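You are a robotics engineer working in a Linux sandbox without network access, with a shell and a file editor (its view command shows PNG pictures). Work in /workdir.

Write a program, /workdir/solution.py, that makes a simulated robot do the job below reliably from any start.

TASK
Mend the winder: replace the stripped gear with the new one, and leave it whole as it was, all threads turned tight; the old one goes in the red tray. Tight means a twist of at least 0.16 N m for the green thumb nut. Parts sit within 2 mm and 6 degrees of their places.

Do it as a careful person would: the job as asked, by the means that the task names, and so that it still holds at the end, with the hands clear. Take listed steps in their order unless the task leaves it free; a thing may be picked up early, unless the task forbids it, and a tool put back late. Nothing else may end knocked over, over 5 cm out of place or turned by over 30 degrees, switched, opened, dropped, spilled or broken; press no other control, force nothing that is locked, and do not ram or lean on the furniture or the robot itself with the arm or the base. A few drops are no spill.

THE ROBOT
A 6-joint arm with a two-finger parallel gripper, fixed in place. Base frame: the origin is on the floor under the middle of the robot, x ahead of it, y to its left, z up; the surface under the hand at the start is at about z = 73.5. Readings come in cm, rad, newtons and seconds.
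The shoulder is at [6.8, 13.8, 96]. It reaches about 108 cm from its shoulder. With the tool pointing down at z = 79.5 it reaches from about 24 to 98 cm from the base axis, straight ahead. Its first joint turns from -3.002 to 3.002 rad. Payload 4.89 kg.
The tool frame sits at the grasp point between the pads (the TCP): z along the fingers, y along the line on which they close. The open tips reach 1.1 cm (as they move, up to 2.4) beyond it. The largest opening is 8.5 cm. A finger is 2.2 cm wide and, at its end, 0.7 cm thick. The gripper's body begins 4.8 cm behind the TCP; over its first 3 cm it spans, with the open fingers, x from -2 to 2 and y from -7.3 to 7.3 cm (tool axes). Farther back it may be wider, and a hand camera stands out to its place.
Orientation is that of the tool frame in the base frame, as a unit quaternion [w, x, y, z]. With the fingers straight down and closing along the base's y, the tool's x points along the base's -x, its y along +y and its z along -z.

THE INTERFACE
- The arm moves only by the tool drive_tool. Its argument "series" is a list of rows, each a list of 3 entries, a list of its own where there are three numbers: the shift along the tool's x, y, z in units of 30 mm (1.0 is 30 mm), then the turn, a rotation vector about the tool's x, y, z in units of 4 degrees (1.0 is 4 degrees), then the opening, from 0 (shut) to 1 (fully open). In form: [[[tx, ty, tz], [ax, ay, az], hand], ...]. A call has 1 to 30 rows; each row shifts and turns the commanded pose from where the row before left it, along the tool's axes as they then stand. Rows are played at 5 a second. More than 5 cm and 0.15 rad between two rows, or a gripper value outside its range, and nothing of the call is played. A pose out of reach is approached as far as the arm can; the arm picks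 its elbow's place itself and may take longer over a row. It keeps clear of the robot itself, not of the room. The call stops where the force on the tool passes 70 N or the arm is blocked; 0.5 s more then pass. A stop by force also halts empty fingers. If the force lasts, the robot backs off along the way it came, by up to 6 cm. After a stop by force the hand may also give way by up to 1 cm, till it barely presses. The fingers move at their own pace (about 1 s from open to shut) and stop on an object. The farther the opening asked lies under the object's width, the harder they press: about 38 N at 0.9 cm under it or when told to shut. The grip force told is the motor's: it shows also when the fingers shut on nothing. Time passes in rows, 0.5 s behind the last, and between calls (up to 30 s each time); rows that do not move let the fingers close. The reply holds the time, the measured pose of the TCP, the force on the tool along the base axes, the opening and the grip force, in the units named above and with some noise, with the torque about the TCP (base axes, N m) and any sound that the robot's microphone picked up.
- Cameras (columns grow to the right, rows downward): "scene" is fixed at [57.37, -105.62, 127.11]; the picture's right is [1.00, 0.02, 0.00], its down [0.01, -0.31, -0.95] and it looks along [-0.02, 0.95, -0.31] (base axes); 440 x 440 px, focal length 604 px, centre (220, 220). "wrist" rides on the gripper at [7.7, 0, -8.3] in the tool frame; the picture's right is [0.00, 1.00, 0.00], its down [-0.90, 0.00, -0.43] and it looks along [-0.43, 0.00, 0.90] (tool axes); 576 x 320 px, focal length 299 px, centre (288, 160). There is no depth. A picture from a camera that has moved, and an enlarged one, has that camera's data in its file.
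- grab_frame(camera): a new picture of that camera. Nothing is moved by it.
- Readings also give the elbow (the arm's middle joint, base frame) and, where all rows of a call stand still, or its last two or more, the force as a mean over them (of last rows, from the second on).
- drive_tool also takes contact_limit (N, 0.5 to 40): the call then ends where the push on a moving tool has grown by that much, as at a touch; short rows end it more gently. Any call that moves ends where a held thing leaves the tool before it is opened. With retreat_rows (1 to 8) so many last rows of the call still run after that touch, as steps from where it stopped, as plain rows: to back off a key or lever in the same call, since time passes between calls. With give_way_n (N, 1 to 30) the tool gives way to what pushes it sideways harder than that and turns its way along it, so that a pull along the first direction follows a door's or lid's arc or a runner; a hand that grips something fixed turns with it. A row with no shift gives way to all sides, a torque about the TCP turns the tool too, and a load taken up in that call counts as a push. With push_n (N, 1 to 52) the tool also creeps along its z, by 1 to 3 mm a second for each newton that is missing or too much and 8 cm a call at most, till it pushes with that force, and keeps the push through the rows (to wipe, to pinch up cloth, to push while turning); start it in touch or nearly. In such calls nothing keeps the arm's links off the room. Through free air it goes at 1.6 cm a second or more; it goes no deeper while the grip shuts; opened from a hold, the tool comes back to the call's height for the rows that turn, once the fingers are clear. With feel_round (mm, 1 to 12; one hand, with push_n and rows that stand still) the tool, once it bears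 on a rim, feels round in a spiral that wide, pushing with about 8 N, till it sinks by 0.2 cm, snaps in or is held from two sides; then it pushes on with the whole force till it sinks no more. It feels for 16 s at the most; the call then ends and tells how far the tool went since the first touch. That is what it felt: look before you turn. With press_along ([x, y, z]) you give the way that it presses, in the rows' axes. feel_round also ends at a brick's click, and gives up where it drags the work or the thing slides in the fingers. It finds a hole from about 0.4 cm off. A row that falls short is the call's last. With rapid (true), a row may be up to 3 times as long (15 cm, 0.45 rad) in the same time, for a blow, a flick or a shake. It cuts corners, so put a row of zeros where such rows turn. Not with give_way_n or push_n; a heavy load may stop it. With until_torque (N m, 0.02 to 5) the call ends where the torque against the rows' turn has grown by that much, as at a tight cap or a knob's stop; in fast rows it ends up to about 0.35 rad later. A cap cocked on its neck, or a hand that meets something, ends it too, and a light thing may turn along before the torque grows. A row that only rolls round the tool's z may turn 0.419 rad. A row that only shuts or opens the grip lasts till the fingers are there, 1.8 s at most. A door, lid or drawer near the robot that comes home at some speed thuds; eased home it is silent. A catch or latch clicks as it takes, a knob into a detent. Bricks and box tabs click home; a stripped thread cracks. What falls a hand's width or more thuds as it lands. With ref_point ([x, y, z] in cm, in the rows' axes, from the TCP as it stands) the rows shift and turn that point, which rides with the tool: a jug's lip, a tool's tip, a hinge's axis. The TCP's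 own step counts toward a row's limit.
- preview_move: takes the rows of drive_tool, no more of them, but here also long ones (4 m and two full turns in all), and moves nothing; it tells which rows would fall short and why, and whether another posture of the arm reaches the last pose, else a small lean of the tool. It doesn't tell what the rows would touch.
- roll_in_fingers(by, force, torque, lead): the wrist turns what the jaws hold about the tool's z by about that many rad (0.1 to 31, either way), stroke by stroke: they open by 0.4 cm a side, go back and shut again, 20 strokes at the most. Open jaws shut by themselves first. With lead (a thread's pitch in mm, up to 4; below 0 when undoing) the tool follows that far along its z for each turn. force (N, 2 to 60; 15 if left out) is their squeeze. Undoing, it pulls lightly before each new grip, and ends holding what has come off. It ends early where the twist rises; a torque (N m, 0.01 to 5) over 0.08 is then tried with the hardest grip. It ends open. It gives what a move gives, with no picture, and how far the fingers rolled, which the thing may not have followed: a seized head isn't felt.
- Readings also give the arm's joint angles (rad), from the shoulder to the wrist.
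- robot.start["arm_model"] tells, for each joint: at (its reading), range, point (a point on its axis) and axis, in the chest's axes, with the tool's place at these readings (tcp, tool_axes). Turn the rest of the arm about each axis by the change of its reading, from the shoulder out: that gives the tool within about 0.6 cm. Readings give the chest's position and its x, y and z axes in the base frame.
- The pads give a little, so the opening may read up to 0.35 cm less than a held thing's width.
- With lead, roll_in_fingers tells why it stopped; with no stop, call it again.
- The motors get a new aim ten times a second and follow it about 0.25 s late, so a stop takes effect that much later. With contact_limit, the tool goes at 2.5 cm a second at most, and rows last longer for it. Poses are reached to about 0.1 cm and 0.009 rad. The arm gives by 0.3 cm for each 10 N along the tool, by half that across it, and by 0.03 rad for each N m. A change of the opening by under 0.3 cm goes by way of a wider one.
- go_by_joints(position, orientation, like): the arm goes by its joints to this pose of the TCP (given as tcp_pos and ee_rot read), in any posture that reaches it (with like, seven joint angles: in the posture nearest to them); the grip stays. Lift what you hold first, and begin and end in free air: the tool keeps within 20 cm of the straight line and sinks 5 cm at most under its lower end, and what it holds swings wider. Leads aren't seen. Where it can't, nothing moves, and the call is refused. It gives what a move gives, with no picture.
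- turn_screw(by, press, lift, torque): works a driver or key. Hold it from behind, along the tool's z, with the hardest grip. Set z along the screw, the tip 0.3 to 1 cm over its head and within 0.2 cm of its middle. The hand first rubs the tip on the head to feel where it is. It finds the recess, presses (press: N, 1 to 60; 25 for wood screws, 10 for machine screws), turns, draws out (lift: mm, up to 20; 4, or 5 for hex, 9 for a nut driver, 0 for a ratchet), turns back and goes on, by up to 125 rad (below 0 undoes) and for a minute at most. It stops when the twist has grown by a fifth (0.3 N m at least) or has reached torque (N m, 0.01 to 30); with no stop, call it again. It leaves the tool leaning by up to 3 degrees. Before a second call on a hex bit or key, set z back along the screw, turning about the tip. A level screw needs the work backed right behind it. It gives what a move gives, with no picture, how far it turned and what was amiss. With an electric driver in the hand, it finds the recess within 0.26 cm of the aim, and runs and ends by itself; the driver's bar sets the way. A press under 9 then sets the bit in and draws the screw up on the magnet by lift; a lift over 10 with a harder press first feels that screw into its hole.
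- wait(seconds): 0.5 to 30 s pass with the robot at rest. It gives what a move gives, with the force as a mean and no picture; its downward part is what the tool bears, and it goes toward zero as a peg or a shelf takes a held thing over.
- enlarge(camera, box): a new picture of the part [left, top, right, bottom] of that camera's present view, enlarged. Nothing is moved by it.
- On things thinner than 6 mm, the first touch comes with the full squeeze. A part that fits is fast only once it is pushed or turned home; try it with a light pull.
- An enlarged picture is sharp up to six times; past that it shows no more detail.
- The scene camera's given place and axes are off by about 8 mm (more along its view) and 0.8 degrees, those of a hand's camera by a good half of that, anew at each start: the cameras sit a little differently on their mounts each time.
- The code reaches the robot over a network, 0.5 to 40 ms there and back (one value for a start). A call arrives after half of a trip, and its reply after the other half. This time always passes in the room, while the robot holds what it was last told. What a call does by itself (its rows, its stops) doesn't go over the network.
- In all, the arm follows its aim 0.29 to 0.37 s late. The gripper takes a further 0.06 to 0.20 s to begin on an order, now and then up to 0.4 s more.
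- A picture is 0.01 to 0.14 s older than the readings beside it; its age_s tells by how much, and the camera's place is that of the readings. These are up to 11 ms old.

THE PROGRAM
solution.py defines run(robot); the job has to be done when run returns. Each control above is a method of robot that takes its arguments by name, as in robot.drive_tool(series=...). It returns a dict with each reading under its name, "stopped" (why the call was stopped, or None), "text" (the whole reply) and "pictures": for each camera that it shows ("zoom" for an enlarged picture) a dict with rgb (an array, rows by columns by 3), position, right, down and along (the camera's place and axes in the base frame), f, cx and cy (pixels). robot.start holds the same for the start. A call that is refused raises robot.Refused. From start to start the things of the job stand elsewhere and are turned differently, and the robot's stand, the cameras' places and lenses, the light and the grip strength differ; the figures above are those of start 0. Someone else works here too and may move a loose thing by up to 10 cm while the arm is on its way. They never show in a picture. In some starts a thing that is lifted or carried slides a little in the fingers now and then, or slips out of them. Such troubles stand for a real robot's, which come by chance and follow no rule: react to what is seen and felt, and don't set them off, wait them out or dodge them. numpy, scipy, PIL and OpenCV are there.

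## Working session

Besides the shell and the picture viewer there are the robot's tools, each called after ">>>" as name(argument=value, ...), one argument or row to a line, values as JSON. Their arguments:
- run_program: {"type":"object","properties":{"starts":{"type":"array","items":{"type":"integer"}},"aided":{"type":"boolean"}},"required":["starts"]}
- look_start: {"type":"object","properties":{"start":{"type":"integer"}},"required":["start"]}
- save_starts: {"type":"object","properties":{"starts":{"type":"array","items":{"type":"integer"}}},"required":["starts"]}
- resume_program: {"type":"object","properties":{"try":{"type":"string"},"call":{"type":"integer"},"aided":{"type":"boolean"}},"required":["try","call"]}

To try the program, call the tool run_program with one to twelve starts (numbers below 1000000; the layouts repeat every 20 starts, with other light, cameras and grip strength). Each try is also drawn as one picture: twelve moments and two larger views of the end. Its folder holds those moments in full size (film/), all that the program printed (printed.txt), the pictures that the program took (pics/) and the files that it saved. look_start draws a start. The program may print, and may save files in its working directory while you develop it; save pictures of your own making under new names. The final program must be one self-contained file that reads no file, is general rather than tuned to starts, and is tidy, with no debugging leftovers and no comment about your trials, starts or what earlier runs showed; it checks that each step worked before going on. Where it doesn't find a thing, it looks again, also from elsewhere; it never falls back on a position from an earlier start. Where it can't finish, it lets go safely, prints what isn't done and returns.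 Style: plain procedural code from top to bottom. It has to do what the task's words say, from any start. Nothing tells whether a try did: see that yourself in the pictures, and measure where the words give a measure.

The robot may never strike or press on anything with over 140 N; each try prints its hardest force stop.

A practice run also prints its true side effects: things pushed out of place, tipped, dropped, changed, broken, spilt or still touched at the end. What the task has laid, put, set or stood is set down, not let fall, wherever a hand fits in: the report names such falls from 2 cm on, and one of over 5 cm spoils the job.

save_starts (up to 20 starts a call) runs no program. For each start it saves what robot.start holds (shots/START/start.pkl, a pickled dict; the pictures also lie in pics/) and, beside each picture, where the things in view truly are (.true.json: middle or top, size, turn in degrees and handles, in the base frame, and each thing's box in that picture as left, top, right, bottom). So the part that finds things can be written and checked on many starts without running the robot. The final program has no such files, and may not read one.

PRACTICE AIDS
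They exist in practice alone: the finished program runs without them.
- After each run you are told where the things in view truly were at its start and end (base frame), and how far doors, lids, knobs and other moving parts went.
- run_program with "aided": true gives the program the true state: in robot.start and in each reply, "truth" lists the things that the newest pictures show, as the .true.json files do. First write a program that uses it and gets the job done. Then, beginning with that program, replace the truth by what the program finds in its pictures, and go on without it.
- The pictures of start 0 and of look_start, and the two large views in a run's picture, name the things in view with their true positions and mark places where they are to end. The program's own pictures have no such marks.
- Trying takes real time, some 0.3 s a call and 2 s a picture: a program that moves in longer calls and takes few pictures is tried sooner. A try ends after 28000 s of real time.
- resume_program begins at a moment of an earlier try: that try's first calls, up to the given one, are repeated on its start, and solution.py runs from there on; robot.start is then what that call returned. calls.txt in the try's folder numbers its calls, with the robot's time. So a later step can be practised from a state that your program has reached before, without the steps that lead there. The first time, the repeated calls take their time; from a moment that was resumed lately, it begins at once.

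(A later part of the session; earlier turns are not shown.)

```bash
cd /workdir && sed -n 1,460p clean_v4.py
```

```text
"""Mends the string winder.

The hand camera finds the winder and is calibrated on the holes in its base plate. The thumb nut,
the crank and the drum are taken off the post and set on the table, and the stripped gear goes in
the red tray. Then the new gear, the drum, the crank and the nut go on, and the nut is tightened.
A loose part is looked at just before it is gripped, in the fingers, and where it was put. One that
has slipped out is searched for, picked up however it lies, and stood upright again.

Lengths are in cm and angles in rad. A pose is a pair of a place and a matrix of axes.
"""
from functools import lru_cache
from itertools import product
from types import SimpleNamespace

import cv2
import numpy as np
from scipy.optimize import least_squares
from scipy.spatial.transform import Rotation
from scipy.stats import gmean

UP = np.array([0.0, 0.0, 1.0])
FULL_OPENING = 8.5
CAMERA_PLACE = np.array([7.7, 0.0, -8.24])
CAMERA_AXES = np.array([[0.0, -0.90283, -0.43], [1.0, 0.0, 0.0], [0.0, -0.43, 0.90283]])
CAMERA_FOCUS, CAMERA_CENTRE = 299.0, np.array([288.0, 160.0])
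FAINT_EDGE = 3.0
LIKELY, SURE = 0.48, 0.67
TABLE_TINT = np.array([0.88, 1.0, 1.11])

TABLE_ABOUT = 73.5
POST_TIP = 10.5
CARRY_HEIGHT = 12.8
SURVEY_HEIGHT = 46.0
PITCH_MM = 1.25
NUT_TORQUE = 0.25
MOST_LEAN = 0.9
TRIES = 8

now = SimpleNamespace()


class Trouble(Exception):
    """The job cannot go on."""


# ---------------------------------------------------------------- geometry (cm, rad)

def turn_z(angle):
    return Rotation.from_euler("z", angle).as_matrix()


def turn(vector):
    return Rotation.from_rotvec(vector).as_matrix()


def turn_between(R0, R1):
    """The rotation vector, in R0's own axes, that leads from R0 to R1."""
    return Rotation.from_matrix(R0.T @ R1).as_rotvec()


def wrap(angle, period=2 * np.pi):
    return (angle + period / 2) % period - period / 2


def heading(angle):
    return np.array([np.cos(angle), np.sin(angle), 0.0])


def yaw_of(R):
    return np.arctan2(R[1, 0], R[0, 0])


def tilt_of(R):
    return np.arccos(np.clip(R[2, 2], -1, 1))


def lean_of(R):
    """How far a tool with these axes is from pointing straight down."""
    return np.pi - tilt_of(R)


def bearing_of(point):
    return np.arctan2(point[1], point[0])


def apart(a, b):
    """The level distance between two points."""
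    return np.linalg.norm((a - b)[:2])


def at_height(point, z):
    return np.array([point[0], point[1], z])


def tool_down(yaw):
    """Fingers down, with the hand camera looking along the heading yaw."""
    return turn_z(yaw) @ np.diag([-1.0, 1.0, -1.0])


def tool_yaw(R):
    return np.arctan2(-R[0, 1], R[1, 1])


def compose(a, b):
    return a[0] + a[1] @ b[0], a[1] @ b[1]


def inverse(a):
    return -a[1].T @ a[0], a[1].T


def placed(pose, points):
    return pose[0] + points @ pose[1].T


def nudged(pose, change):
    return pose[0] + change[:3], turn(change[3:6]) @ pose[1]


# ---------------------------------------------------------------- shapes of the things and the hand
# A shape has its origin in the middle of its foot. Its edges are rows of point and direction;
# its solids are rows of x, y, half length, half width (0: round), bottom and top; its round sides
# are rows of x, radius, bottom and top.

def ring(radius, z, x=0.0, y=0.0, step=0.15):
    a = np.linspace(0, 2 * np.pi, max(10, int(2 * np.pi * radius / step)), endpoint=False)
    return np.c_[x + radius * np.cos(a), y + radius * np.sin(a), z + 0 * a, -np.sin(a), np.cos(a), 0 * a]


def line(a, b, step=0.15):
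    length = np.linalg.norm(np.subtract(b, a))
    along, n = np.subtract(b, a) / length, max(1, int(length / step))
    return np.append(a, along) + np.outer((np.arange(n) + 0.5) * length / n, np.append(along, [0, 0, 0]))


def frame(half_x, half_y, z, x=0.0, corner=0.1, step=0.15):
    sides = []
    for s in (-1, 1):
        sides.append(line((x - half_x + corner, s * half_y, z), (x + half_x - corner, s * half_y, z), step))
        sides.append(line((x + s * half_x, corner - half_y, z), (x + s * half_x, half_y - corner, z), step))
    return np.vstack(sides)


def repeated(edges, count):
    turns = [turn_z(2 * np.pi * k / count) for k in range(count)]
    return np.vstack([np.c_[edges[:, :3] @ R.T, edges[:, 3:] @ R.T] for R in turns])


def gear_edges():
    edges = [ring(0.46, 0.0), ring(1.245, 1.98), frame(0.69, 0.69, 2.5, step=0.08), ring(0.535, 2.6)]
    for z in (0.0, 0.8):
        tooth = np.vstack([line((2.75, -0.186, z), (3.18, -0.095, z), 0.2),
                           line((2.75, 0.186, z), (3.18, 0.095, z), 0.2),
                           line((3.22, -0.05, z), (3.22, 0.05, z))])
        edges += [repeated(tooth, 24), repeated(ring(0.385, z, 1.906), 8)]
    return np.vstack(edges)


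def drum_edges():
    return np.vstack([ring(2.09, z) for z in (0.03, 0.76, 2.88, 3.35)]
                     + [frame(0.7, 0.7, z, step=0.06) for z in (3.4, 3.9)]
                     + [frame(0.76, 0.76, 0.0, step=0.08), ring(0.54, 4.0, step=0.1)])


def crank_edges():
    edges = [ring(0.67, 3.4, -5.2, step=0.1)]
    for z in (0.03, 0.79):
        boss, weight, end = ring(1.487, z), ring(1.385, z, 3.79), ring(0.797, z, -5.2)
        edges += [boss[abs(boss[:, 1]) > 0.9], weight[(abs(weight[:, 1]) > 0.9) | (weight[:, 0] > 4)],
                  end[end[:, 0] < -5.2], frame(0.76, 0.76, z, step=0.08)]
        for y in (-0.797, 0.797):
            edges += [line((-5.0, y, z), (-1.4, y, z)), line((1.4, y, z), (2.55, y, z))]
    return np.vstack(edges)


def nut_edges():
    a = np.radians([-28, 0, 28])
    edges = [ring(radius, z, step=0.08) for radius, z in ((0.57, 1.5), (0.425, 1.5), (0.83, 0.0), (0.425, 0.0))]
    for z in (0.36, 1.5):
        flute = np.c_[1.6 - 0.42 * np.cos(a), 0.42 * np.sin(a), z + 0 * a, np.sin(a), np.cos(a), 0 * a]
        rib = np.r_[1.285 * heading(np.pi / 12) + z * UP, heading(7 * np.pi / 12)]
        edges.append(repeated(np.vstack([flute, rib]), 12))
    return np.vstack(edges)


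def plate_edges():
    holes = [ring(0.272, 0.7, x, y) for x in range(-4, 12) for y in (-3.6, 3.6)]
    screws = [ring(0.35, 0.75, x, y, 0.1) for x in (-5.2, 12.5) for y in (-3.4, 3.4)]
    return np.vstack(holes + screws + [frame(9.83, 4.37, 0.7, 3.645, 0.5, 0.25)])


# The ways in which the fingers can close on a part, as the tool's axes in the part's.
ALL_ROUND = [tool_down(k * np.pi / 12) for k in range(24)]
ACROSS = [tool_down(0), tool_down(np.pi)]
BY_FACES = [turn([roll, 0, 0]) @ tool_down(0) for roll in (-np.pi / 2, np.pi / 2)]

# A part's seat is how high over the table its foot sits on the winder, and its period the turn
# after which it looks the same; a search tries so many spins within it. Its grips, the usual one
# first, are: x, z, width, how far the fingertips go past that point, and the ways to close there.
NUT = dict(name="thumb nut", colour="green", edges=nut_edges(), height=1.5, radius=1.3, area=5.3,
           solids=[(0, 0, 1.17, 0, 0.4, 1.44), (0, 0, 0.8, 0, 0.02, 1.44)],
           sides=[(0, 1.28, 0.36, 1.5), (0, 0.83, 0, 0.36)],
           seat=9.3, period=np.pi / 6, spins=4, grips=[(0, 0.9, 2.6, 0.6, ALL_ROUND)])
CRANK = dict(name="crank", colour="cream", edges=crank_edges(), height=0.8, radius=6.0, area=22.0,
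             solids=[(0, 0, 1.46, 0, 0.05, 0.74), (3.79, 0, 1.36, 0, 0.05, 0.74), (-0.85, 0, 4.35, 0.77, 0.05, 0.74),
                     (-5.2, 0, 0.67, 0, 0.05, 3.36)],
             sides=[(-5.2, 0.71, 0.8, 3.3), (0, 1.49, 0, 0.8), (3.79, 1.39, 0, 0.8)],
             seat=8.4, period=2 * np.pi, spins=24,
             grips=[(0, 0.4, 3.0, 0.23, ACROSS), (3.79, 0.4, 2.8, 0.23, ACROSS), (-5.2, 2.3, 1.35, 0.5, ALL_ROUND)]
             + [(x, 0.4, 0.8, 0.6, BY_FACES) for x in (0, 3.79, -2.6)])
DRUM = dict(name="drum", colour="slate", edges=drum_edges(), height=4.0, radius=2.1, area=13.8,
            solids=[(0, 0, 2.06, 0, 0.05, 0.72), (0, 0, 1.55, 0, 0.05, 3), (0, 0, 2.06, 0, 2.9, 3.31),
                    (0, 0, 0.68, 0.68, 0.05, 3.86)],
            sides=[(0, 2.09, 0.03, 0.76), (0, 2.09, 2.88, 3.35), (0, 1.6, 0.76, 2.88)],
            seat=5.0, period=np.pi / 2, spins=6, grips=[(0, 1.8, 4.2, 1.55, ALL_ROUND)])
NEW_GEAR = dict(name="new gear", colour="purple", edges=gear_edges(), height=2.6, radius=3.2, area=30.0,
                solids=[(0, 0, 3.15, 0, 0.03, 0.77), (0, 0, 1.2, 0, 0.03, 1.93), (0, 0, 0.66, 0.66, 0.03, 2.45)],
                sides=[(0, 1.245, 0.8, 1.98)],
                seat=3.0, period=np.pi / 2, spins=16,
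                grips=[(0, 1.4, 2.46, 0.4, ALL_ROUND), (0, 0.4, 6.4, 0.23, ALL_ROUND), (0, 0.4, 0.8, -1.5, BY_FACES)])
OLD_GEAR = dict(NEW_GEAR, name="stripped gear", colour="olive")
TRAY = dict(name="red tray", colour="red", height=2.8, radius=8.5, area=170.0, period=np.pi, floor=0.4, sides=[],
            edges=np.vstack([frame(6.47 - rim, 5.47 - rim, 2.78, corner=1.2) for rim in (0, 0.33)]),
            solids=[(0, 0, 6.42, 5.42, 0, 0.35), (-6.2, 0, 0.22, 5.42, 0, 2.7), (6.2, 0, 0.22, 5.42, 0, 2.7),
                    (0, -5.2, 6.42, 0.22, 0, 2.7), (0, 5.2, 6.42, 0.22, 0, 2.7)])
LOOSE = (NUT, CRANK, DRUM, OLD_GEAR, NEW_GEAR, TRAY)

# The base plate, with its origin under the post and its x toward the motor.
PLATE = dict(name="winder", edges=plate_edges(), height=1.4, radius=10.0, period=2 * np.pi, sides=[],
             solids=[(0, 0, 3.2, 0, 3, 3.8), (0, 0, 2.1, 0, 3, 8.4), (0, 0, 1.4, 0, 8, 10.8),
                     (-0.4, 0, 5.6, 1.2, 8.4, 9.2), (8, 0, 5.2, 1.6, 0.7, 3.8)])
BARE_WINDER = [(3.645, 0, 9.9, 4.45, 0, 0.7), (4.9, 0, 1.9, 1.8, 0, 4.1), (9.7, 0, 2.9, 1.4, 0, 4.4),
               (0, 0, 1.0, 0, 0, 3.0), (0, 0, 0.4, 0, 0, POST_TIP)]


def tip_reach(opening):
    """How far the fingertips stand beyond the TCP; they swing on 5.75 cm links."""
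    return np.sqrt(5.75 ** 2 - (opening / 2 - 0.55) ** 2) - 3.3


def finger_solids(opening):
    tip, half = tip_reach(opening), opening / 2
    return [row for s in (-1, 1) for row in (
        (0, s * (half + 0.33), 1.2, 0.42, tip - 4.0, tip + 0.05),
        (0, s * (half + 1.0), 0.9, 0.55, tip - 4.0, tip - 0.4),
        (0, s * (half + 1.8), 1.9, 1.7, -6.0, tip - 3.6),
        (0, s * 4.4, 1.9, 2.9, -9.0, -3.3))]


@lru_cache
def hand_points(opening):
    """Points all over the fingers, the gripper's body, the camera and the wrist, in the tool's frame."""
    body = [(0, 0, 2.0, 4.0, -10, -4.8), (2.25, 0, 7.55, 2.2, -11.5, -8.0), (0, 0, 4.5, 4.5, -26, -11.5)]
    points = []
    for x, y, half_x, half_y, bottom, top in finger_solids(opening) + body:
        step = 0.5 if half_y < 1 else 1.1
        spans = [np.linspace(a, b, int((b - a) / step) + 2)
                 for a, b in ((x - half_x, x + half_x), (y - half_y, y + half_y), (bottom, top))]
        points.append(np.stack(np.meshgrid(*spans), -1).reshape(-1, 3))
    return np.vstack(points)


def inside(points, solids, margin=0.0):
    """Which points lie within the solids, once these are widened by the margin."""
    hit = np.zeros(points.shape[:-1], bool)
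    for x, y, half_x, half_y, bottom, top in solids:
        dx, dy, z = abs(points[..., 0] - x), abs(points[..., 1] - y), points[..., 2]
        within = (dx < half_x + margin) & (dy < half_y + margin) if half_y else np.hypot(dx, dy) < half_x + margin
        hit |= within & (z > bottom) & (z < top)
    return hit


def middle_of(shape, pose):
    return pose[0] + pose[1][:, 2] * shape["height"] / 2


def about(shape, middle, axes):
    """The shape's pose that has this middle and these axes."""
    return middle - axes[:, 2] * shape["height"] / 2, axes


def lowest_of(shape, pose):
    return min(pose[0][2], placed(pose, shape["edges"][:, :3])[:, 2].min())


# ---------------------------------------------------------------- matching shapes to pictures

def camera_of(picture, mount=None):
    """Place and axes (right, down, along) of the hand camera when it took the picture."""
    mount = now.mount if mount is None else mount
    return compose(picture["tool"], (CAMERA_PLACE + mount[:3], turn(mount[3:]) @ CAMERA_AXES))


def project(picture, points, mount=None):
    place, axes = camera_of(picture, mount)
    seen = (points - place) @ axes
    return picture["centre"] + picture["f"] * seen[..., :2] / np.maximum(seen[..., 2:], 0.1)


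def point_at(picture, pixel, z):
    """The point at height z that this pixel shows."""
    place, axes = camera_of(picture)
    ray = (pixel - picture["centre"]) / picture["f"] @ axes[:, :2].T + axes[:, 2]
    return place + ray * (z - place[2]) / np.minimum(ray[..., 2:], -1e-3)


def pixels_per_cm(picture, point):
    return picture["f"] / np.linalg.norm(camera_of(picture)[0] - point)


def sample(image, pixels):
    grid = (pixels - 0.5).astype(np.float32)
    return cv2.remap(image, grid[..., 0], grid[..., 1], cv2.INTER_LINEAR)


def in_sight(picture, points):
    """Which points lie in the picture and not behind the fingers."""
    pixels = project(picture, points)
    seen = ((pixels > 3) & (pixels < np.array(picture["rgb"].shape[1::-1]) - 3)).all(-1)
    eye = CAMERA_PLACE + now.mount[:3]
    rays = placed(inverse(picture["tool"]), points) - eye
    low = seen & (rays[..., 0] < -0.5 * rays[..., 2])
    if low.any():
        length = np.linalg.norm(rays[low], axis=1, keepdims=True)
        steps = np.minimum(np.arange(6.5, 14.5, 0.2), length - 0.1) / length
        seen[low] = ~inside(eye + steps[..., None] * rays[low][:, None], finger_solids(picture["opening"])).any(1)
    return seen


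def outlines(shape, eye):
    """The lines at which the shape's round sides turn away from the eye."""
    lines = []
    for x, radius, bottom, top in shape["sides"]:
        centre = np.array([x, 0.0, 0.0])
        if apart(eye, centre) > 2 * radius:
            angles = bearing_of(eye - centre) + np.arccos(radius / apart(eye, centre)) * np.array([-1, 1])
            lines += [line(centre + radius * heading(a) + bottom * UP, centre + radius * heading(a) + top * UP, 0.1)
                      for a in angles]
    return lines


def facing_edges(picture, shape, pose):
    """The points of the shape's edges and outlines that it does not hide itself."""
    eye = pose[1].T @ (camera_of(picture)[0] - pose[0])
    edges = np.vstack([shape["edges"]] + outlines(shape, eye))
    rays = eye - edges[:, :3]
    rays /= np.linalg.norm(rays, axis=1, keepdims=True)
    steps = 0.15 * 1.23 ** np.arange(22)[:, None]
    return edges[~inside(edges[:, None, :3] + steps * rays[:, None], shape["solids"]).any(1)]


def visible_edges(picture, shape, pose):
    edges = facing_edges(picture, shape, pose)
    return edges[in_sight(picture, placed(pose, edges[:, :3]))]


def drawn(picture, edges, pose):
    """Pixels of the edge points, and the unit normals of the edges there."""
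    points = placed(pose, edges[:, :3])
    pixels, ahead = project(picture, np.stack([points, points + 0.01 * edges[:, 3:] @ pose[1].T]))
    along = ahead - pixels
    return pixels, along[:, ::-1] * [1, -1] / (np.linalg.norm(along, axis=1, keepdims=True) + 1e-9)


def edge_field(picture):
    """Per pixel, the direction of the colour edge as a doubled angle, fading where it is faint."""
    smooth = picture["smooth"]
    gx, gy = cv2.Sobel(smooth, -1, 1, 0, scale=0.125), cv2.Sobel(smooth, -1, 0, 1, scale=0.125)
    xx, yy, xy = (gx * gx).sum(2), (gy * gy).sum(2), (gx * gy).sum(2)
    return np.dstack([xx - yy, 2 * xy]) / (xx + yy + FAINT_EDGE ** 2)[..., None]


def doubled(normals):
    return np.c_[normals[:, 0] ** 2 - normals[:, 1] ** 2, 2 * normals[:, 0] * normals[:, 1]]


def agreement(picture, shape, pose):
    """From 0 to 1: how well the picture shows the shape's edges at this pose."""
    edges = visible_edges(picture, shape, pose)
    if len(edges) < 25:
        return 0.0
    pixels, normals = drawn(picture, edges, pose)
    distinct = np.unique(pixels // (0.12 * pixels_per_cm(picture, pose[0])), axis=0, return_index=True)[1]
    return float((sample(picture["field"], pixels[None])[0] * doubled(normals)).sum(1)[distinct].mean())


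def shifts_within(reach, grain, rise=0.0):
    """A grid of shifts: up to reach cm to the sides, and up to rise cm up and down."""
    level, upright = (np.arange(-round(limit / grain), round(limit / grain) + 1) * grain for limit in (reach, rise))
    return np.array(list(product(level, level, upright)))


def coarse_view(picture, middle, shifts, grain):
    """The picture's edge field in cells of about the grain, with a border; and the shifts in such cells.

    Its local mean is taken out, so that a texture such as the wound string does not pass for outlines.
    """
    step = 0.7 * grain * pixels_per_cm(picture, middle)
    moves = np.round((project(picture, middle + shifts) - project(picture, middle)) / step).astype(int)
    border = abs(moves).max() + 1
    fine, mean = (cv2.GaussianBlur(picture["field"], (0, 0), max(width * step, 0.5)) for width in (0.8, 3.0))
    field = cv2.resize(fine - mean, None, fx=1 / step, fy=1 / step)
    return np.pad(field, ((border, border + 1), (border, border + 1), (0, 0))), step, border, moves + border


def shifted_agreements(picture, view, shape, pose):
    """The agreement of the pose with the coarse view, for each of its shifts."""
    field, step, border, moves = view
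    edges = visible_edges(picture, shape, pose)
    if not len(edges):
        return np.zeros(len(moves))
    pixels, normals = drawn(picture, edges, pose)
    cells = (pixels / step).astype(int)
    (left, top), (right, bottom) = cells.min(0), cells.max(0) + 1
    stamp = np.zeros((bottom - top, right - left, 2), np.float32)
    stamp[cells[:, 1] - top, cells[:, 0] - left] = doubled(normals)
    sums = cv2.matchTemplate(field[top:bottom + 2 * border, left:right + 2 * border], stamp, cv2.TM_CCORR)
    return sums[moves[:, 1], moves[:, 0]] / np.sqrt((stamp ** 2).sum() + 10)


def search(pictures, shape, poses, shifts, grain):
    """Tries each pose with each shift; gives the poses, each with its best shift, the best first."""
    views = [coarse_view(picture, middle_of(shape, poses[0]), shifts, grain) for picture in pictures]
    found = []
    for pose in poses:
        scores = sum(shifted_agreements(picture, view, shape, pose) for picture, view in zip(pictures, views))
        found.append((scores.max(), (pose[0] + shifts[scores.argmax()], pose[1])))
    return [pose for _, pose in sorted(found, key=lambda entry: -entry[0])]


def edge_pairs(picture, shape, pose, reach):
    """For the shape's visible edge points, the picture's edges within reach cm across them."""
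    edges = visible_edges(picture, shape, pose)
    if not len(edges):
        return np.zeros((0, 3)), np.zeros((0, 2)), np.zeros((0, 2))
    pixels, normals = drawn(picture, edges, pose)
    limit = max(reach * pixels_per_cm(picture, pose[0]), 1.6)
    across = np.arange(-limit - 0.5, limit + 0.51, 0.5)
    colours = sample(picture["smooth"], pixels[:, None] + across[:, None] * normals[:, None])
    slope = np.linalg.norm(colours[:, 2:] - colours[:, :-2], axis=2)
    peak = (slope[:, 1:-1] >= slope[:, 2:]) & (slope[:, 1:-1] > slope[:, :-2]) & (slope[:, 1:-1] > FAINT_EDGE / 2)
    merit = peak * np.sqrt(slope[:, 1:-1]) * np.exp(-(across[2:-2] / limit) ** 2)
    rows = np.flatnonzero(peak.any(1))
    k = merit[rows].argmax(1)
    before, top, after = slope[rows, k], slope[rows, k + 1], slope[rows, k + 2]
    offset = across[k + 2] + 0.25 * (before - after) / (before - 2 * top + after)
    return edges[rows, :3], pixels[rows] + offset[:, None] * normals[rows], normals[rows]


def misfit(picture, pairs, pose, mount=None):
    points, pixels, normals = pairs
    return ((project(picture, placed(pose, points), mount) - pixels) * normals).sum(1)


def refine(pictures, shape, pose, freedom, reaches):
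    """Draws the pose onto the pictures' edges; freedom says how far it may shift and turn."""
    def misfits(x):
        return np.concatenate([misfit(picture, pairs, nudged(pose, x * freedom)) for picture, pairs in views] + [x])

    change = np.zeros(6)
```

```bash
cd /workdir && sed -n 460,900p clean_v4.py
```

```text
    change = np.zeros(6)
    for reach in reaches:
        views = [(picture, edge_pairs(picture, shape, nudged(pose, change * freedom), reach)) for picture in pictures]
        change = least_squares(misfits, change, loss="soft_l1", f_scale=0.7, max_nfev=15).x
    return nudged(pose, change * freedom)


def best_of(fits):
    return max(fits, key=lambda fit: fit[1])


def best_fit(pictures, shape, poses, reach, grain, freedom, rise=0.0, keep=4):
    """The best pose near those given, and its agreement with the pictures."""
    reaches = max(1.5 * grain, 0.14), max(0.8 * grain, 0.1), 0.06, 0.05
    rough = search(pictures, shape, poses, shifts_within(reach, grain, rise), grain)
    fine = [refine(pictures, shape, pose, np.array(freedom), reaches) for pose in rough[:keep]]
    return best_of((pose, gmean([max(agreement(picture, shape, pose), 0.01) for picture in pictures])) for pose in fine)


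def spun(shape, pose, limit=np.pi, grain=0.1):
    """The pose, turned about the shape's own axis in steps of grain cm at its rim."""
    limit = min(limit, shape["period"] / 2)
    steps = int(limit * shape["radius"] / grain) + 1
    return [(pose[0], pose[1] @ turn_z(limit * k / steps)) for k in range(-steps, steps)]


def any_way_up(shape, middle, step=np.pi / 12):
    """Poses of every attitude about this middle."""
    poses, spins = [], shape["spins"]
    for tilt in np.arange(0, np.pi + 0.01, step):
        for side in np.linspace(0, 2 * np.pi, int(2 * np.pi * np.sin(tilt) / step) + 1, endpoint=False):
            tipped = turn(heading(side) * tilt)
            poses += [about(shape, middle, tipped @ turn_z(shape["period"] * k / spins)) for k in range(spins)]
    return poses


# ---------------------------------------------------------------- moving the arm

def tool():
    w, x, y, z = now.reply["ee_rot"]
    return np.array(now.reply["tcp_pos"], float), Rotation.from_quat([x, y, z, w]).as_matrix()


def row(shift=(0, 0, 0), rotation=(0, 0, 0)):
    return [(np.asarray(shift) / 3.0).tolist(), (np.degrees(rotation) / 4.0).tolist(), now.hand]


def drive(rows, **options):
    """Plays the rows; tells whether they ran to their end."""
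    for first in range(0, len(rows), 30):
        now.reply = now.robot.drive_tool(series=rows[first:first + 30], **options)
        if now.reply["stopped"]:
            return False
    return True


def turn_to(goal):
    """The turn about the vertical to the goal, the way round that the last joint allows."""
    place, axes = tool()
    swing = wrap(bearing_of(goal[0]) - bearing_of(place))
    wrist = now.reply["joint angles"][-1] + swing
    return wrist - wrap(wrist - (tool_yaw(goal[1]) - tool_yaw(axes)))


def move(goal, step=3.0, **options):
    """Goes straight to the pose, by step cm a row, and comes to rest; tells whether nothing stopped it."""
    place, axes = tool()
    yaw = turn_to(goal)
    lean = turn_between(turn_z(yaw) @ axes, goal[1])
    n = int(max(np.linalg.norm(goal[0] - place) / step, (abs(yaw) + np.linalg.norm(lean)) / 0.14)) + 1
    way = [turn_z(yaw * k / n) @ axes @ turn(lean * k / n) for k in range(n + 1)]
    rows = [row(a.T @ (goal[0] - place) / n, turn_between(a, b)) for a, b in zip(way, way[1:])]
    return drive(rows + [row(), row()], **options)


def settle(goal, within=0.05):
    """Goes to the pose and corrects what the joints' friction leaves over."""
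    for _ in range(5):
        if np.linalg.norm(tool()[0] - goal[0]) < within and np.linalg.norm(turn_between(tool()[1], goal[1])) < 0.009:
            return
        move(goal, 2.0)


def go_to_height(z, step=2.0, **options):
    place, axes = tool()
    return move((at_height(place, z), axes), step, **options)


def hang_of(axes):
    """How far the fingers, and what they hold, reach below the TCP with the tool turned so."""
    return 3.2 if now.held is None else max(2.4, -lowest_of(now.held, compose((np.zeros(3), axes), now.grip)))


def travel(goal, step=3.0):
    """Goes to the pose by a way that leads over the winder and all loose parts; tells whether it got there."""
    clear = now.table + CARRY_HEIGHT + max(hang_of(tool()[1]), hang_of(goal[1]))
    if tool()[0][2] < clear - 0.4 and not go_to_height(clear, step):
        return False
    if not move((at_height(goal[0], max(clear, goal[0][2])), goal[1]), step):
        return False
    if goal[0][2] < clear and not move(goal, 1.0, contact_limit=10):
        return False
    return np.linalg.norm(tool()[0] - goal[0]) < 1.0


def set_opening(opening):
    now.hand = float(np.clip(opening / FULL_OPENING, 0, 1))
    if abs(now.reply["opening"] - opening) > 0.15:
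        drive([row()])
        drive([row(), row()])


def in_reach(goal):
    """Whether the arm gets to the pose with a little to spare."""
    place, axes = tool()
    outward = 2.0 * heading(bearing_of(goal[0]))
    yaw = turn_to(goal)
    turned = turn_z(yaw) @ axes
    rows = [row(rotation=axes.T @ UP * yaw), row(turned.T @ (goal[0] + outward - place), turn_between(turned, goal[1])),
            row(goal[1].T @ (6.0 * UP - 2 * outward))]
    return "would fall short" not in now.robot.preview_move(series=rows)["text"]


# ---------------------------------------------------------------- looking

def take_picture(point=None, radius=None):
    """A picture from the hand camera: all of its view, or enlarged around a point."""
    if point is None:
        shot = now.robot.grab_frame(camera="wrist")["pictures"]["wrist"]
    else:
        view = dict(tool=tool(), f=CAMERA_FOCUS, centre=CAMERA_CENTRE)
        half = np.clip(radius * pixels_per_cm(view, point), 27, 160) * np.array([1.8, 1.0])
        middle = np.clip(project(view, point), half, 2 * CAMERA_CENTRE - half)
        box = [int(round(v)) for v in np.r_[middle - half, middle + half]]
        shot = now.robot.enlarge(camera="wrist", box=box)["pictures"]["zoom"]
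    axes = Rotation.from_matrix(np.c_[shot["right"], shot["down"], shot["along"]] @ CAMERA_AXES.T).as_matrix()
    picture = dict(rgb=shot["rgb"], f=shot["f"], centre=np.array([shot["cx"], shot["cy"]]),
                   tool=(tool()[0], axes), opening=now.reply["opening"],
                   smooth=cv2.GaussianBlur(shot["rgb"].astype(np.float32), (0, 0), 0.9))
    picture["field"] = edge_field(picture)
    return picture


def look_from(point, yaw, height, back, lean=0.0):
    """Puts the camera height cm over the table and back cm short of the point, or as near as it gets."""
    axes = tool_down(yaw) @ turn([0, -lean, 0])
    place = at_height(point, now.table + height) - back * heading(yaw) - axes @ CAMERA_PLACE
    for _ in range(20):
        if in_reach((place, axes)):
            break
        distance = np.linalg.norm(place[:2])
        place[:2] *= 1 + (2.5 if distance < 55 else -2.5) / distance
    travel((place, axes))


def coloured(rgb, colour):
    """Which pixels have this colour, once the light's tint is taken out."""
    r, g, b = np.moveaxis((rgb + 4.0) * now.balance, -1, 0)
    if colour == "green":
        return (g > 1.25 * r) & (g > 1.3 * b)
    if colour == "purple":
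        return (r > 1.3 * g) & (b > 1.15 * g)
    if colour == "red":
        return (r > 1.7 * g) & (r > 1.7 * b) & (b < 1.25 * g)
    if colour == "olive":
        return (r > 1.45 * b) & (g > 1.3 * b) & (r > 0.98 * g) & (r < 1.45 * g)
    if colour == "cream":
        return (r > 0.98 * b) & (r < 1.1 * g) & (g < 1.3 * b) & (g > 0.85 * np.median(g))
    return (b > 1.1 * r) & (g < 0.68 * np.median(g))


def changed(picture, earlier):
    """Which pixels differ from an earlier picture that was taken from the same place."""
    pixels = np.dstack(np.indices(picture["rgb"].shape[:2])[::-1]) + 0.5
    before = sample(earlier["smooth"], project(earlier, point_at(picture, pixels, now.table)))
    ratio = np.log((picture["smooth"] + 12) / (before + 12))
    mask = abs(ratio - np.median(ratio, axis=(0, 1))).max(2) > 0.2
    return cv2.morphologyEx(mask.astype(np.uint8), cv2.MORPH_OPEN, np.ones((3, 3))) > 0


def spots_of(picture, mask, shape, z):
    """Points at height z under those patches of the mask that are about as large as the shape."""
    mask = cv2.morphologyEx(mask.astype(np.uint8), cv2.MORPH_CLOSE, np.ones((3, 3)))
    count, _, stats, centres = cv2.connectedComponentsWithStats(mask)
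    spots = []
    for k in range(1, count):
        spot = point_at(picture, centres[k] + 0.5, z)
        if 0.2 < stats[k, cv2.CC_STAT_AREA] / pixels_per_cm(picture, spot) ** 2 / shape["area"] < 3.0:
            spots.append(spot)
    return spots


def shows_colour(picture, shape, pose):
    """Whether a fair part of the shape's edges lie at its own colour."""
    edges = visible_edges(picture, shape, pose)
    if len(edges) < 25:
        return False
    mask = cv2.dilate(coloured(picture["smooth"], shape["colour"]).astype(np.uint8), np.ones((7, 7)))
    return sample(mask, drawn(picture, edges, pose)[0][None]).mean() > 0.4


# ---------------------------------------------------------------- the winder and the table

def fit_plate(picture, poses, grain):
    """The base plate's pose and its agreement; its rows of holes also fit a hole or two along."""
    freedom = (0.5, 0.5, 0.5, 0.01, 0.01, 0.05)
    place, axes = best_fit([picture], PLATE, poses, 2.0, grain, freedom)[0]
    return best_fit([picture], PLATE, [(place + k * axes[:, 0], axes) for k in range(-2, 3)], 0.1, 0.1, freedom)


def find_winder():
    """The rough pose of the base plate, with its origin on the table under the post."""
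    height = now.table + SURVEY_HEIGHT - 7
    set_opening(FULL_OPENING)
    go_to_height(max(tool()[0][2], height))
    for distance, bearing in ((54, 0), (54, -0.6), (54, 0.6), (42, 0), (72, 0), (54, -1.2), (54, 1.2)):
        move((at_height(distance * heading(bearing), height), tool_down(bearing)))
        picture = take_picture()
        spots = spots_of(picture, coloured(picture["smooth"], NUT["colour"]), NUT, now.table + POST_TIP)
        for spot in sorted(spots, key=lambda spot: np.linalg.norm(spot[:2]))[:5]:
            foot = at_height(spot, now.table)
            pose, score = fit_plate(take_picture(foot, 14), spun(PLATE, (foot, np.eye(3)), grain=0.35), 0.2)
            if score > 0.45:
                return pose[0], turn_z(yaw_of(pose[1]))
    raise Trouble("the winder was not found")


def solve_mount(views, plate):
    """The camera's mount and the plate's pose that suit all views; and each view's error in pixels."""
    def misfits(x):
        return [misfit(picture, pairs, nudged(plate, np.r_[x[6:9], 0, 0, x[9]]), x[:6]) for picture, pairs in views]

    x = least_squares(lambda x: np.concatenate(misfits(x) + [x[:3] / 0.75, x[3:6] / 0.015]),
                      np.zeros(10), loss="soft_l1", f_scale=0.67, x_scale="jac").x
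    return x[:6], nudged(plate, np.r_[x[6:9], 0, 0, x[9]]), [np.median(abs(errors)) for errors in misfits(x)]


def calibrate(plate):
    """Fits the camera's mount and the plate's pose to views of the plate from all round."""
    middle = plate[0] + 3.6 * plate[1][:, 0]
    views = []
    for yaw, lean, side in ((0, 0, 11), (0, 0, -11), (-1.3, 0, 0), (-2.5, 0, 0), (-1.2, -0.3, 0), (0, 0.25, 0),
                            (0.8, 0, 0), (-0.4, 0, 9), (0.3, 0, -9), (-1.9, 0, 0), (-0.6, 0.2, 0), (0.4, -0.2, 0)):
        aim = middle + side * heading(now.front + yaw + np.pi / 2)
        look_from(aim, now.front + yaw, 25, 25 * np.tan(0.3 + lean), lean)
        picture = take_picture(middle, 11)
        pose, score = fit_plate(picture, spun(PLATE, plate, 0.03, 0.2), 0.1)
        if score > 0.45:
            views.append((picture, edge_pairs(picture, PLATE, pose, 0.08)))
        if len(views) >= 7:
            mount, pose, errors = solve_mount(views, plate)
            if max(errors) < 1.2:
                now.mount = mount
                return pose
            del views[int(np.argmax(errors))]
    raise Trouble("the winder's base plate could not be measured")


def by_winder(along, across):
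    """A point on the table, from the post: to the robot's right, and away from the robot."""
    return now.post + along * heading(now.front - np.pi / 2) + across * heading(now.front)


def behind_post(points):
    return (points - now.post) @ heading(now.front)


def seat_of(part):
    return now.post + part["seat"] * UP, turn_z(now.key)


def survey():
    """Takes a new picture of the winder and the table round it."""
    set_opening(FULL_OPENING)
    look_from(now.post, now.front, SURVEY_HEIGHT, 21)
    now.overview = take_picture()


def learn_table_colour():
    """Balances the colours so that the table round the base plate has its usual tint."""
    around = np.array([by_winder(3 + 14 * np.cos(a), 8 * np.sin(a)) for a in np.linspace(0, 2 * np.pi, 60)])
    colour = np.median(sample(now.overview["smooth"], project(now.overview, around)[None])[0], axis=0) + 4
    now.balance = TABLE_TINT * colour[1] / colour


def free_spots(part):
    """Bare places on the table for this part, between the winder and the robot; the handiest first."""
    picture, grain = now.overview, 0.5
    along, across = np.meshgrid(np.arange(-32, 32, grain), np.arange(-26, 8, grain))
    points = by_winder(along[..., None], across[..., None])
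    logs = np.log((sample(picture["smooth"], project(picture, points)) + 4) * now.balance / TABLE_TINT)
    steps = cv2.morphologyEx(logs.mean(2), cv2.MORPH_GRADIENT, np.ones((3, 3)))
    bare = in_sight(picture, points) & (np.ptp(logs, axis=2) < 0.16) & (steps < 0.14)
    bare &= logs.mean(2) > np.median(logs.mean(2)[bare]) - 0.45
    room = cv2.distanceTransform(np.pad(bare, 1).astype(np.uint8), cv2.DIST_L2, 5)[1:-1, 1:-1] * grain
    if part is CRANK:
        grid = np.dstack(np.indices(room.shape)[::-1]) + 0.5
        room = np.minimum.reduce([sample(room, grid + [end / grain, 0]) for end in (-4.5, 0, 4.5)])
    else:
        room = room - max(part["radius"] - 2.0, 0)
    distance = np.hypot(along, across)
    cost = distance + 4 * np.maximum(6.0 - room, 0)
    cost[(room < 3.0) | (distance < 11.5) | (across > -1) | (np.linalg.norm(points[..., :2], axis=2) < 38)] = np.inf
    spots = []
    while np.isfinite(cost).any() and len(spots) < 4:
        spots.append(points[np.unravel_index(cost.argmin(), cost.shape)])
        cost[np.linalg.norm(points - spots[-1], axis=2) < 7] = np.inf
    return spots


# ---------------------------------------------------------------- finding the loose things

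LEVEL = (0.3, 0.3, 1e-4, 1e-5, 1e-5, 0.1)
ANY_WAY = (0.4, 0.4, 0.4, 0.15, 0.15, 0.15)
IN_FINGERS = (0.15, 0.15, 0.15, 0.02, 0.02, 0.1)
ON_POST = (0.02, 0.02, 0.3, 0.01, 0.01, 0.1)


def on_post(pose):
    return apart(pose[0], now.post) < 0.4 and tilt_of(pose[1]) < 0.12


def stands(pose):
    """Whether the pose is upright on the table, in the tray or on the post."""
    return on_post(pose) or tilt_of(pose[1]) < 0.07 and -0.3 < pose[0][2] - now.table < 0.55


def at_rest(shape, pose):
    """The measured pose, set upright, on the post and on the table where it is all but there."""
    place = at_height(now.post, pose[0][2]) if on_post(pose) else pose[0]
    axes = turn_z(yaw_of(pose[1])) if stands(pose) else pose[1]
    gap = lowest_of(shape, (place, axes)) - now.table
    return (place - gap * UP if gap < 0.2 else place), axes


def fit_upright(pictures, shape, middle):
    """The best fit of the shape standing about this middle."""
    grain = 0.12 if shape["radius"] < 4 else 0.2
    poses = spun(shape, about(shape, middle, np.eye(3)), grain=1.2 * grain)
    freedom, rise = (LEVEL, 0.0) if shape is TRAY else (ANY_WAY, 1.2)
    return best_fit(pictures, shape, poses, 1.2 + 0.25 * shape["radius"], grain, freedom, rise)


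def fit_tumbled(pictures, shape, middle):
    """The best fit of the shape lying any way up about this middle."""
    grain = 0.08 + 0.05 * shape["radius"]
    thinned = dict(shape, edges=shape["edges"][::len(shape["edges"]) // 300 + 1])
    shifts = shifts_within(1.4 + 0.25 * shape["radius"], grain, 1.2)
    likely = search(pictures[-1:], thinned, any_way_up(shape, middle), shifts, grain)[:400]
    tried, fits = [], []
    for pose in search(pictures, thinned, [about(shape, middle, axes) for _, axes in likely], shifts, grain):
        side = pose[1][:, 0] if shape is CRANK else 0.0
        if all(np.linalg.norm(pose[1][:, 2] + side - other) > 0.3 for other in tried):
            tried.append(pose[1][:, 2] + side)
            pose = refine(pictures, shape, pose, np.array(ANY_WAY), (2 * grain, 1.5 * grain, grain))
            poses = spun(shape, pose, 1.3 / shape["radius"])
            fits.append(best_fit(pictures, shape, poses, 0.15, 0.1, ANY_WAY, rise=0.15, keep=2))
        if len(fits) == 10:
            break
    rocks = [turn(np.array(change) * 0.09) for change in product(range(-3, 4), repeat=3)]
    flips = [turn([np.pi, 0, 0]) @ turn_z(spin) for spin in np.arange(0, shape["period"], 0.1)]
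    nods = [turn(np.array(change) * 0.04) for change in product(range(-2, 3), repeat=3)]
    for turns, reach, fineness in ((rocks, 1.5, 0.2), (flips, 0.9, 0.15), (nods, 0.4, 0.1)):
        pose = best_of(fits)[0]
        poses = [about(shape, middle_of(shape, pose), pose[1] @ R) for R in turns]
        fits.append(best_fit(pictures, shape, poses, reach, fineness, ANY_WAY, rise=reach))
    return best_of(fits)


def look_closer(shape, picture, spot):
    """The pose of the thing that the picture shows at the spot, from three more views; None if it is not there."""
    pixel = project(picture, spot)
    lifts = (0.0,) if shape is TRAY else (0.8, 3.2, 5.6, 8.0, 10.0)
    middles = [point_at(picture, pixel, now.table + shape["height"] / 2 + lift) for lift in lifts]
    middles[1:] = [middle for middle in middles[1:] if apart(middle, now.post) < 16 - (middle[2] - now.table)]
    aim = np.mean(middles, axis=0)
    yaw = bearing_of(aim) + wrap(tool_yaw(picture["tool"][1]) - bearing_of(aim)) / 2
    views = []
    for side, back in ((11, 18), (-11, 18), (0, 6)):
        look_from(aim + side * heading(yaw + np.pi / 2), yaw, SURVEY_HEIGHT - 7, back)
        views.append(take_picture(aim, shape["radius"] + 1.8 + 0.6 * len(middles)))
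    pose, score = best_of(fit_upright(views, shape, middle) for middle in middles)
    if shape is not TRAY and not (score > SURE and stands(pose)):
        pose, score = best_of([(pose, score)] + [fit_tumbled(views, shape, middle) for middle in middles])
    unmistakable = score > SURE and shape is not OLD_GEAR and shape is not NEW_GEAR
    if unmistakable or score > LIKELY and any(shows_colour(view, shape, pose) for view in views):
        return at_rest(shape, pose)
    return None


def sightings(shape):
    """Gives pictures and spots in them at which the thing may be, the likeliest first, moving the camera as needed."""
    last, earlier = now.places.get(shape["name"]), now.overview
    near = now.post if last is None else last[0]
    for point, yaw in ((None, 0), (near, -1.2), (by_winder(20, -6), -0.5), (by_winder(-15, -6), 0.3),
                       (by_winder(5, -22), 0), (by_winder(30, 5), -1.2), (by_winder(0, 14), -1.6)):
        if point is None:
            survey()
            picture = now.overview
        else:
            look_from(point, now.front + yaw, SURVEY_HEIGHT - 4, 16)
            picture = take_picture()
        masks, spots = [coloured(picture["smooth"], shape["colour"])], []
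        if point is None:
            change = changed(picture, earlier)
            masks = [masks[0] & change, masks[0], change]
            if last is not None and (on_post(last) or lowest_of(shape, last) < now.table + 1):
                spots = [point_at(picture, project(picture, middle_of(shape, last)), now.table + shape["height"] / 2)]
        for mask in masks:
            new = [spot for spot in spots_of(picture, mask, shape, now.table + shape["height"] / 2)
                   if np.linalg.norm(spot[:2]) > 28 and in_sight(picture, spot[None])[0]
                   and all(apart(spot, other) > 1.5 for other in spots)]
            spots += sorted(new, key=lambda spot: apart(spot, near))[:3]
        yield from ((picture, spot) for spot in spots)


def locate(shape):
    """Finds the thing and notes its place."""
    for picture, spot in sightings(shape):
        pose = look_closer(shape, picture, spot)
        if pose is not None:
            now.places[shape["name"]] = pose
            return
    raise Trouble(f"the {shape['name']} was not found")


def look_again(shape, reach):
    """Measures the thing's place anew from where the hand is; tells whether it is still there."""
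    pose = now.places[shape["name"]]
    picture = take_picture(middle_of(shape, pose), 0.6 * shape["radius"] + reach + 1.5)
    poses = [nudged(pose, np.r_[np.zeros(5), a]) for a in (-0.06, -0.03, 0, 0.03, 0.06)]
    pose, score = best_fit([picture], shape, poses, reach, 0.12 * reach, LEVEL)
    if score > 0.38:
        now.places[shape["name"]] = pose
    return score > 0.38


def fit_on_post(part):
    """The part's pose about its seat, as seen from near by; None if it is not there."""
    seat = seat_of(part)
    set_opening(FULL_OPENING)
```

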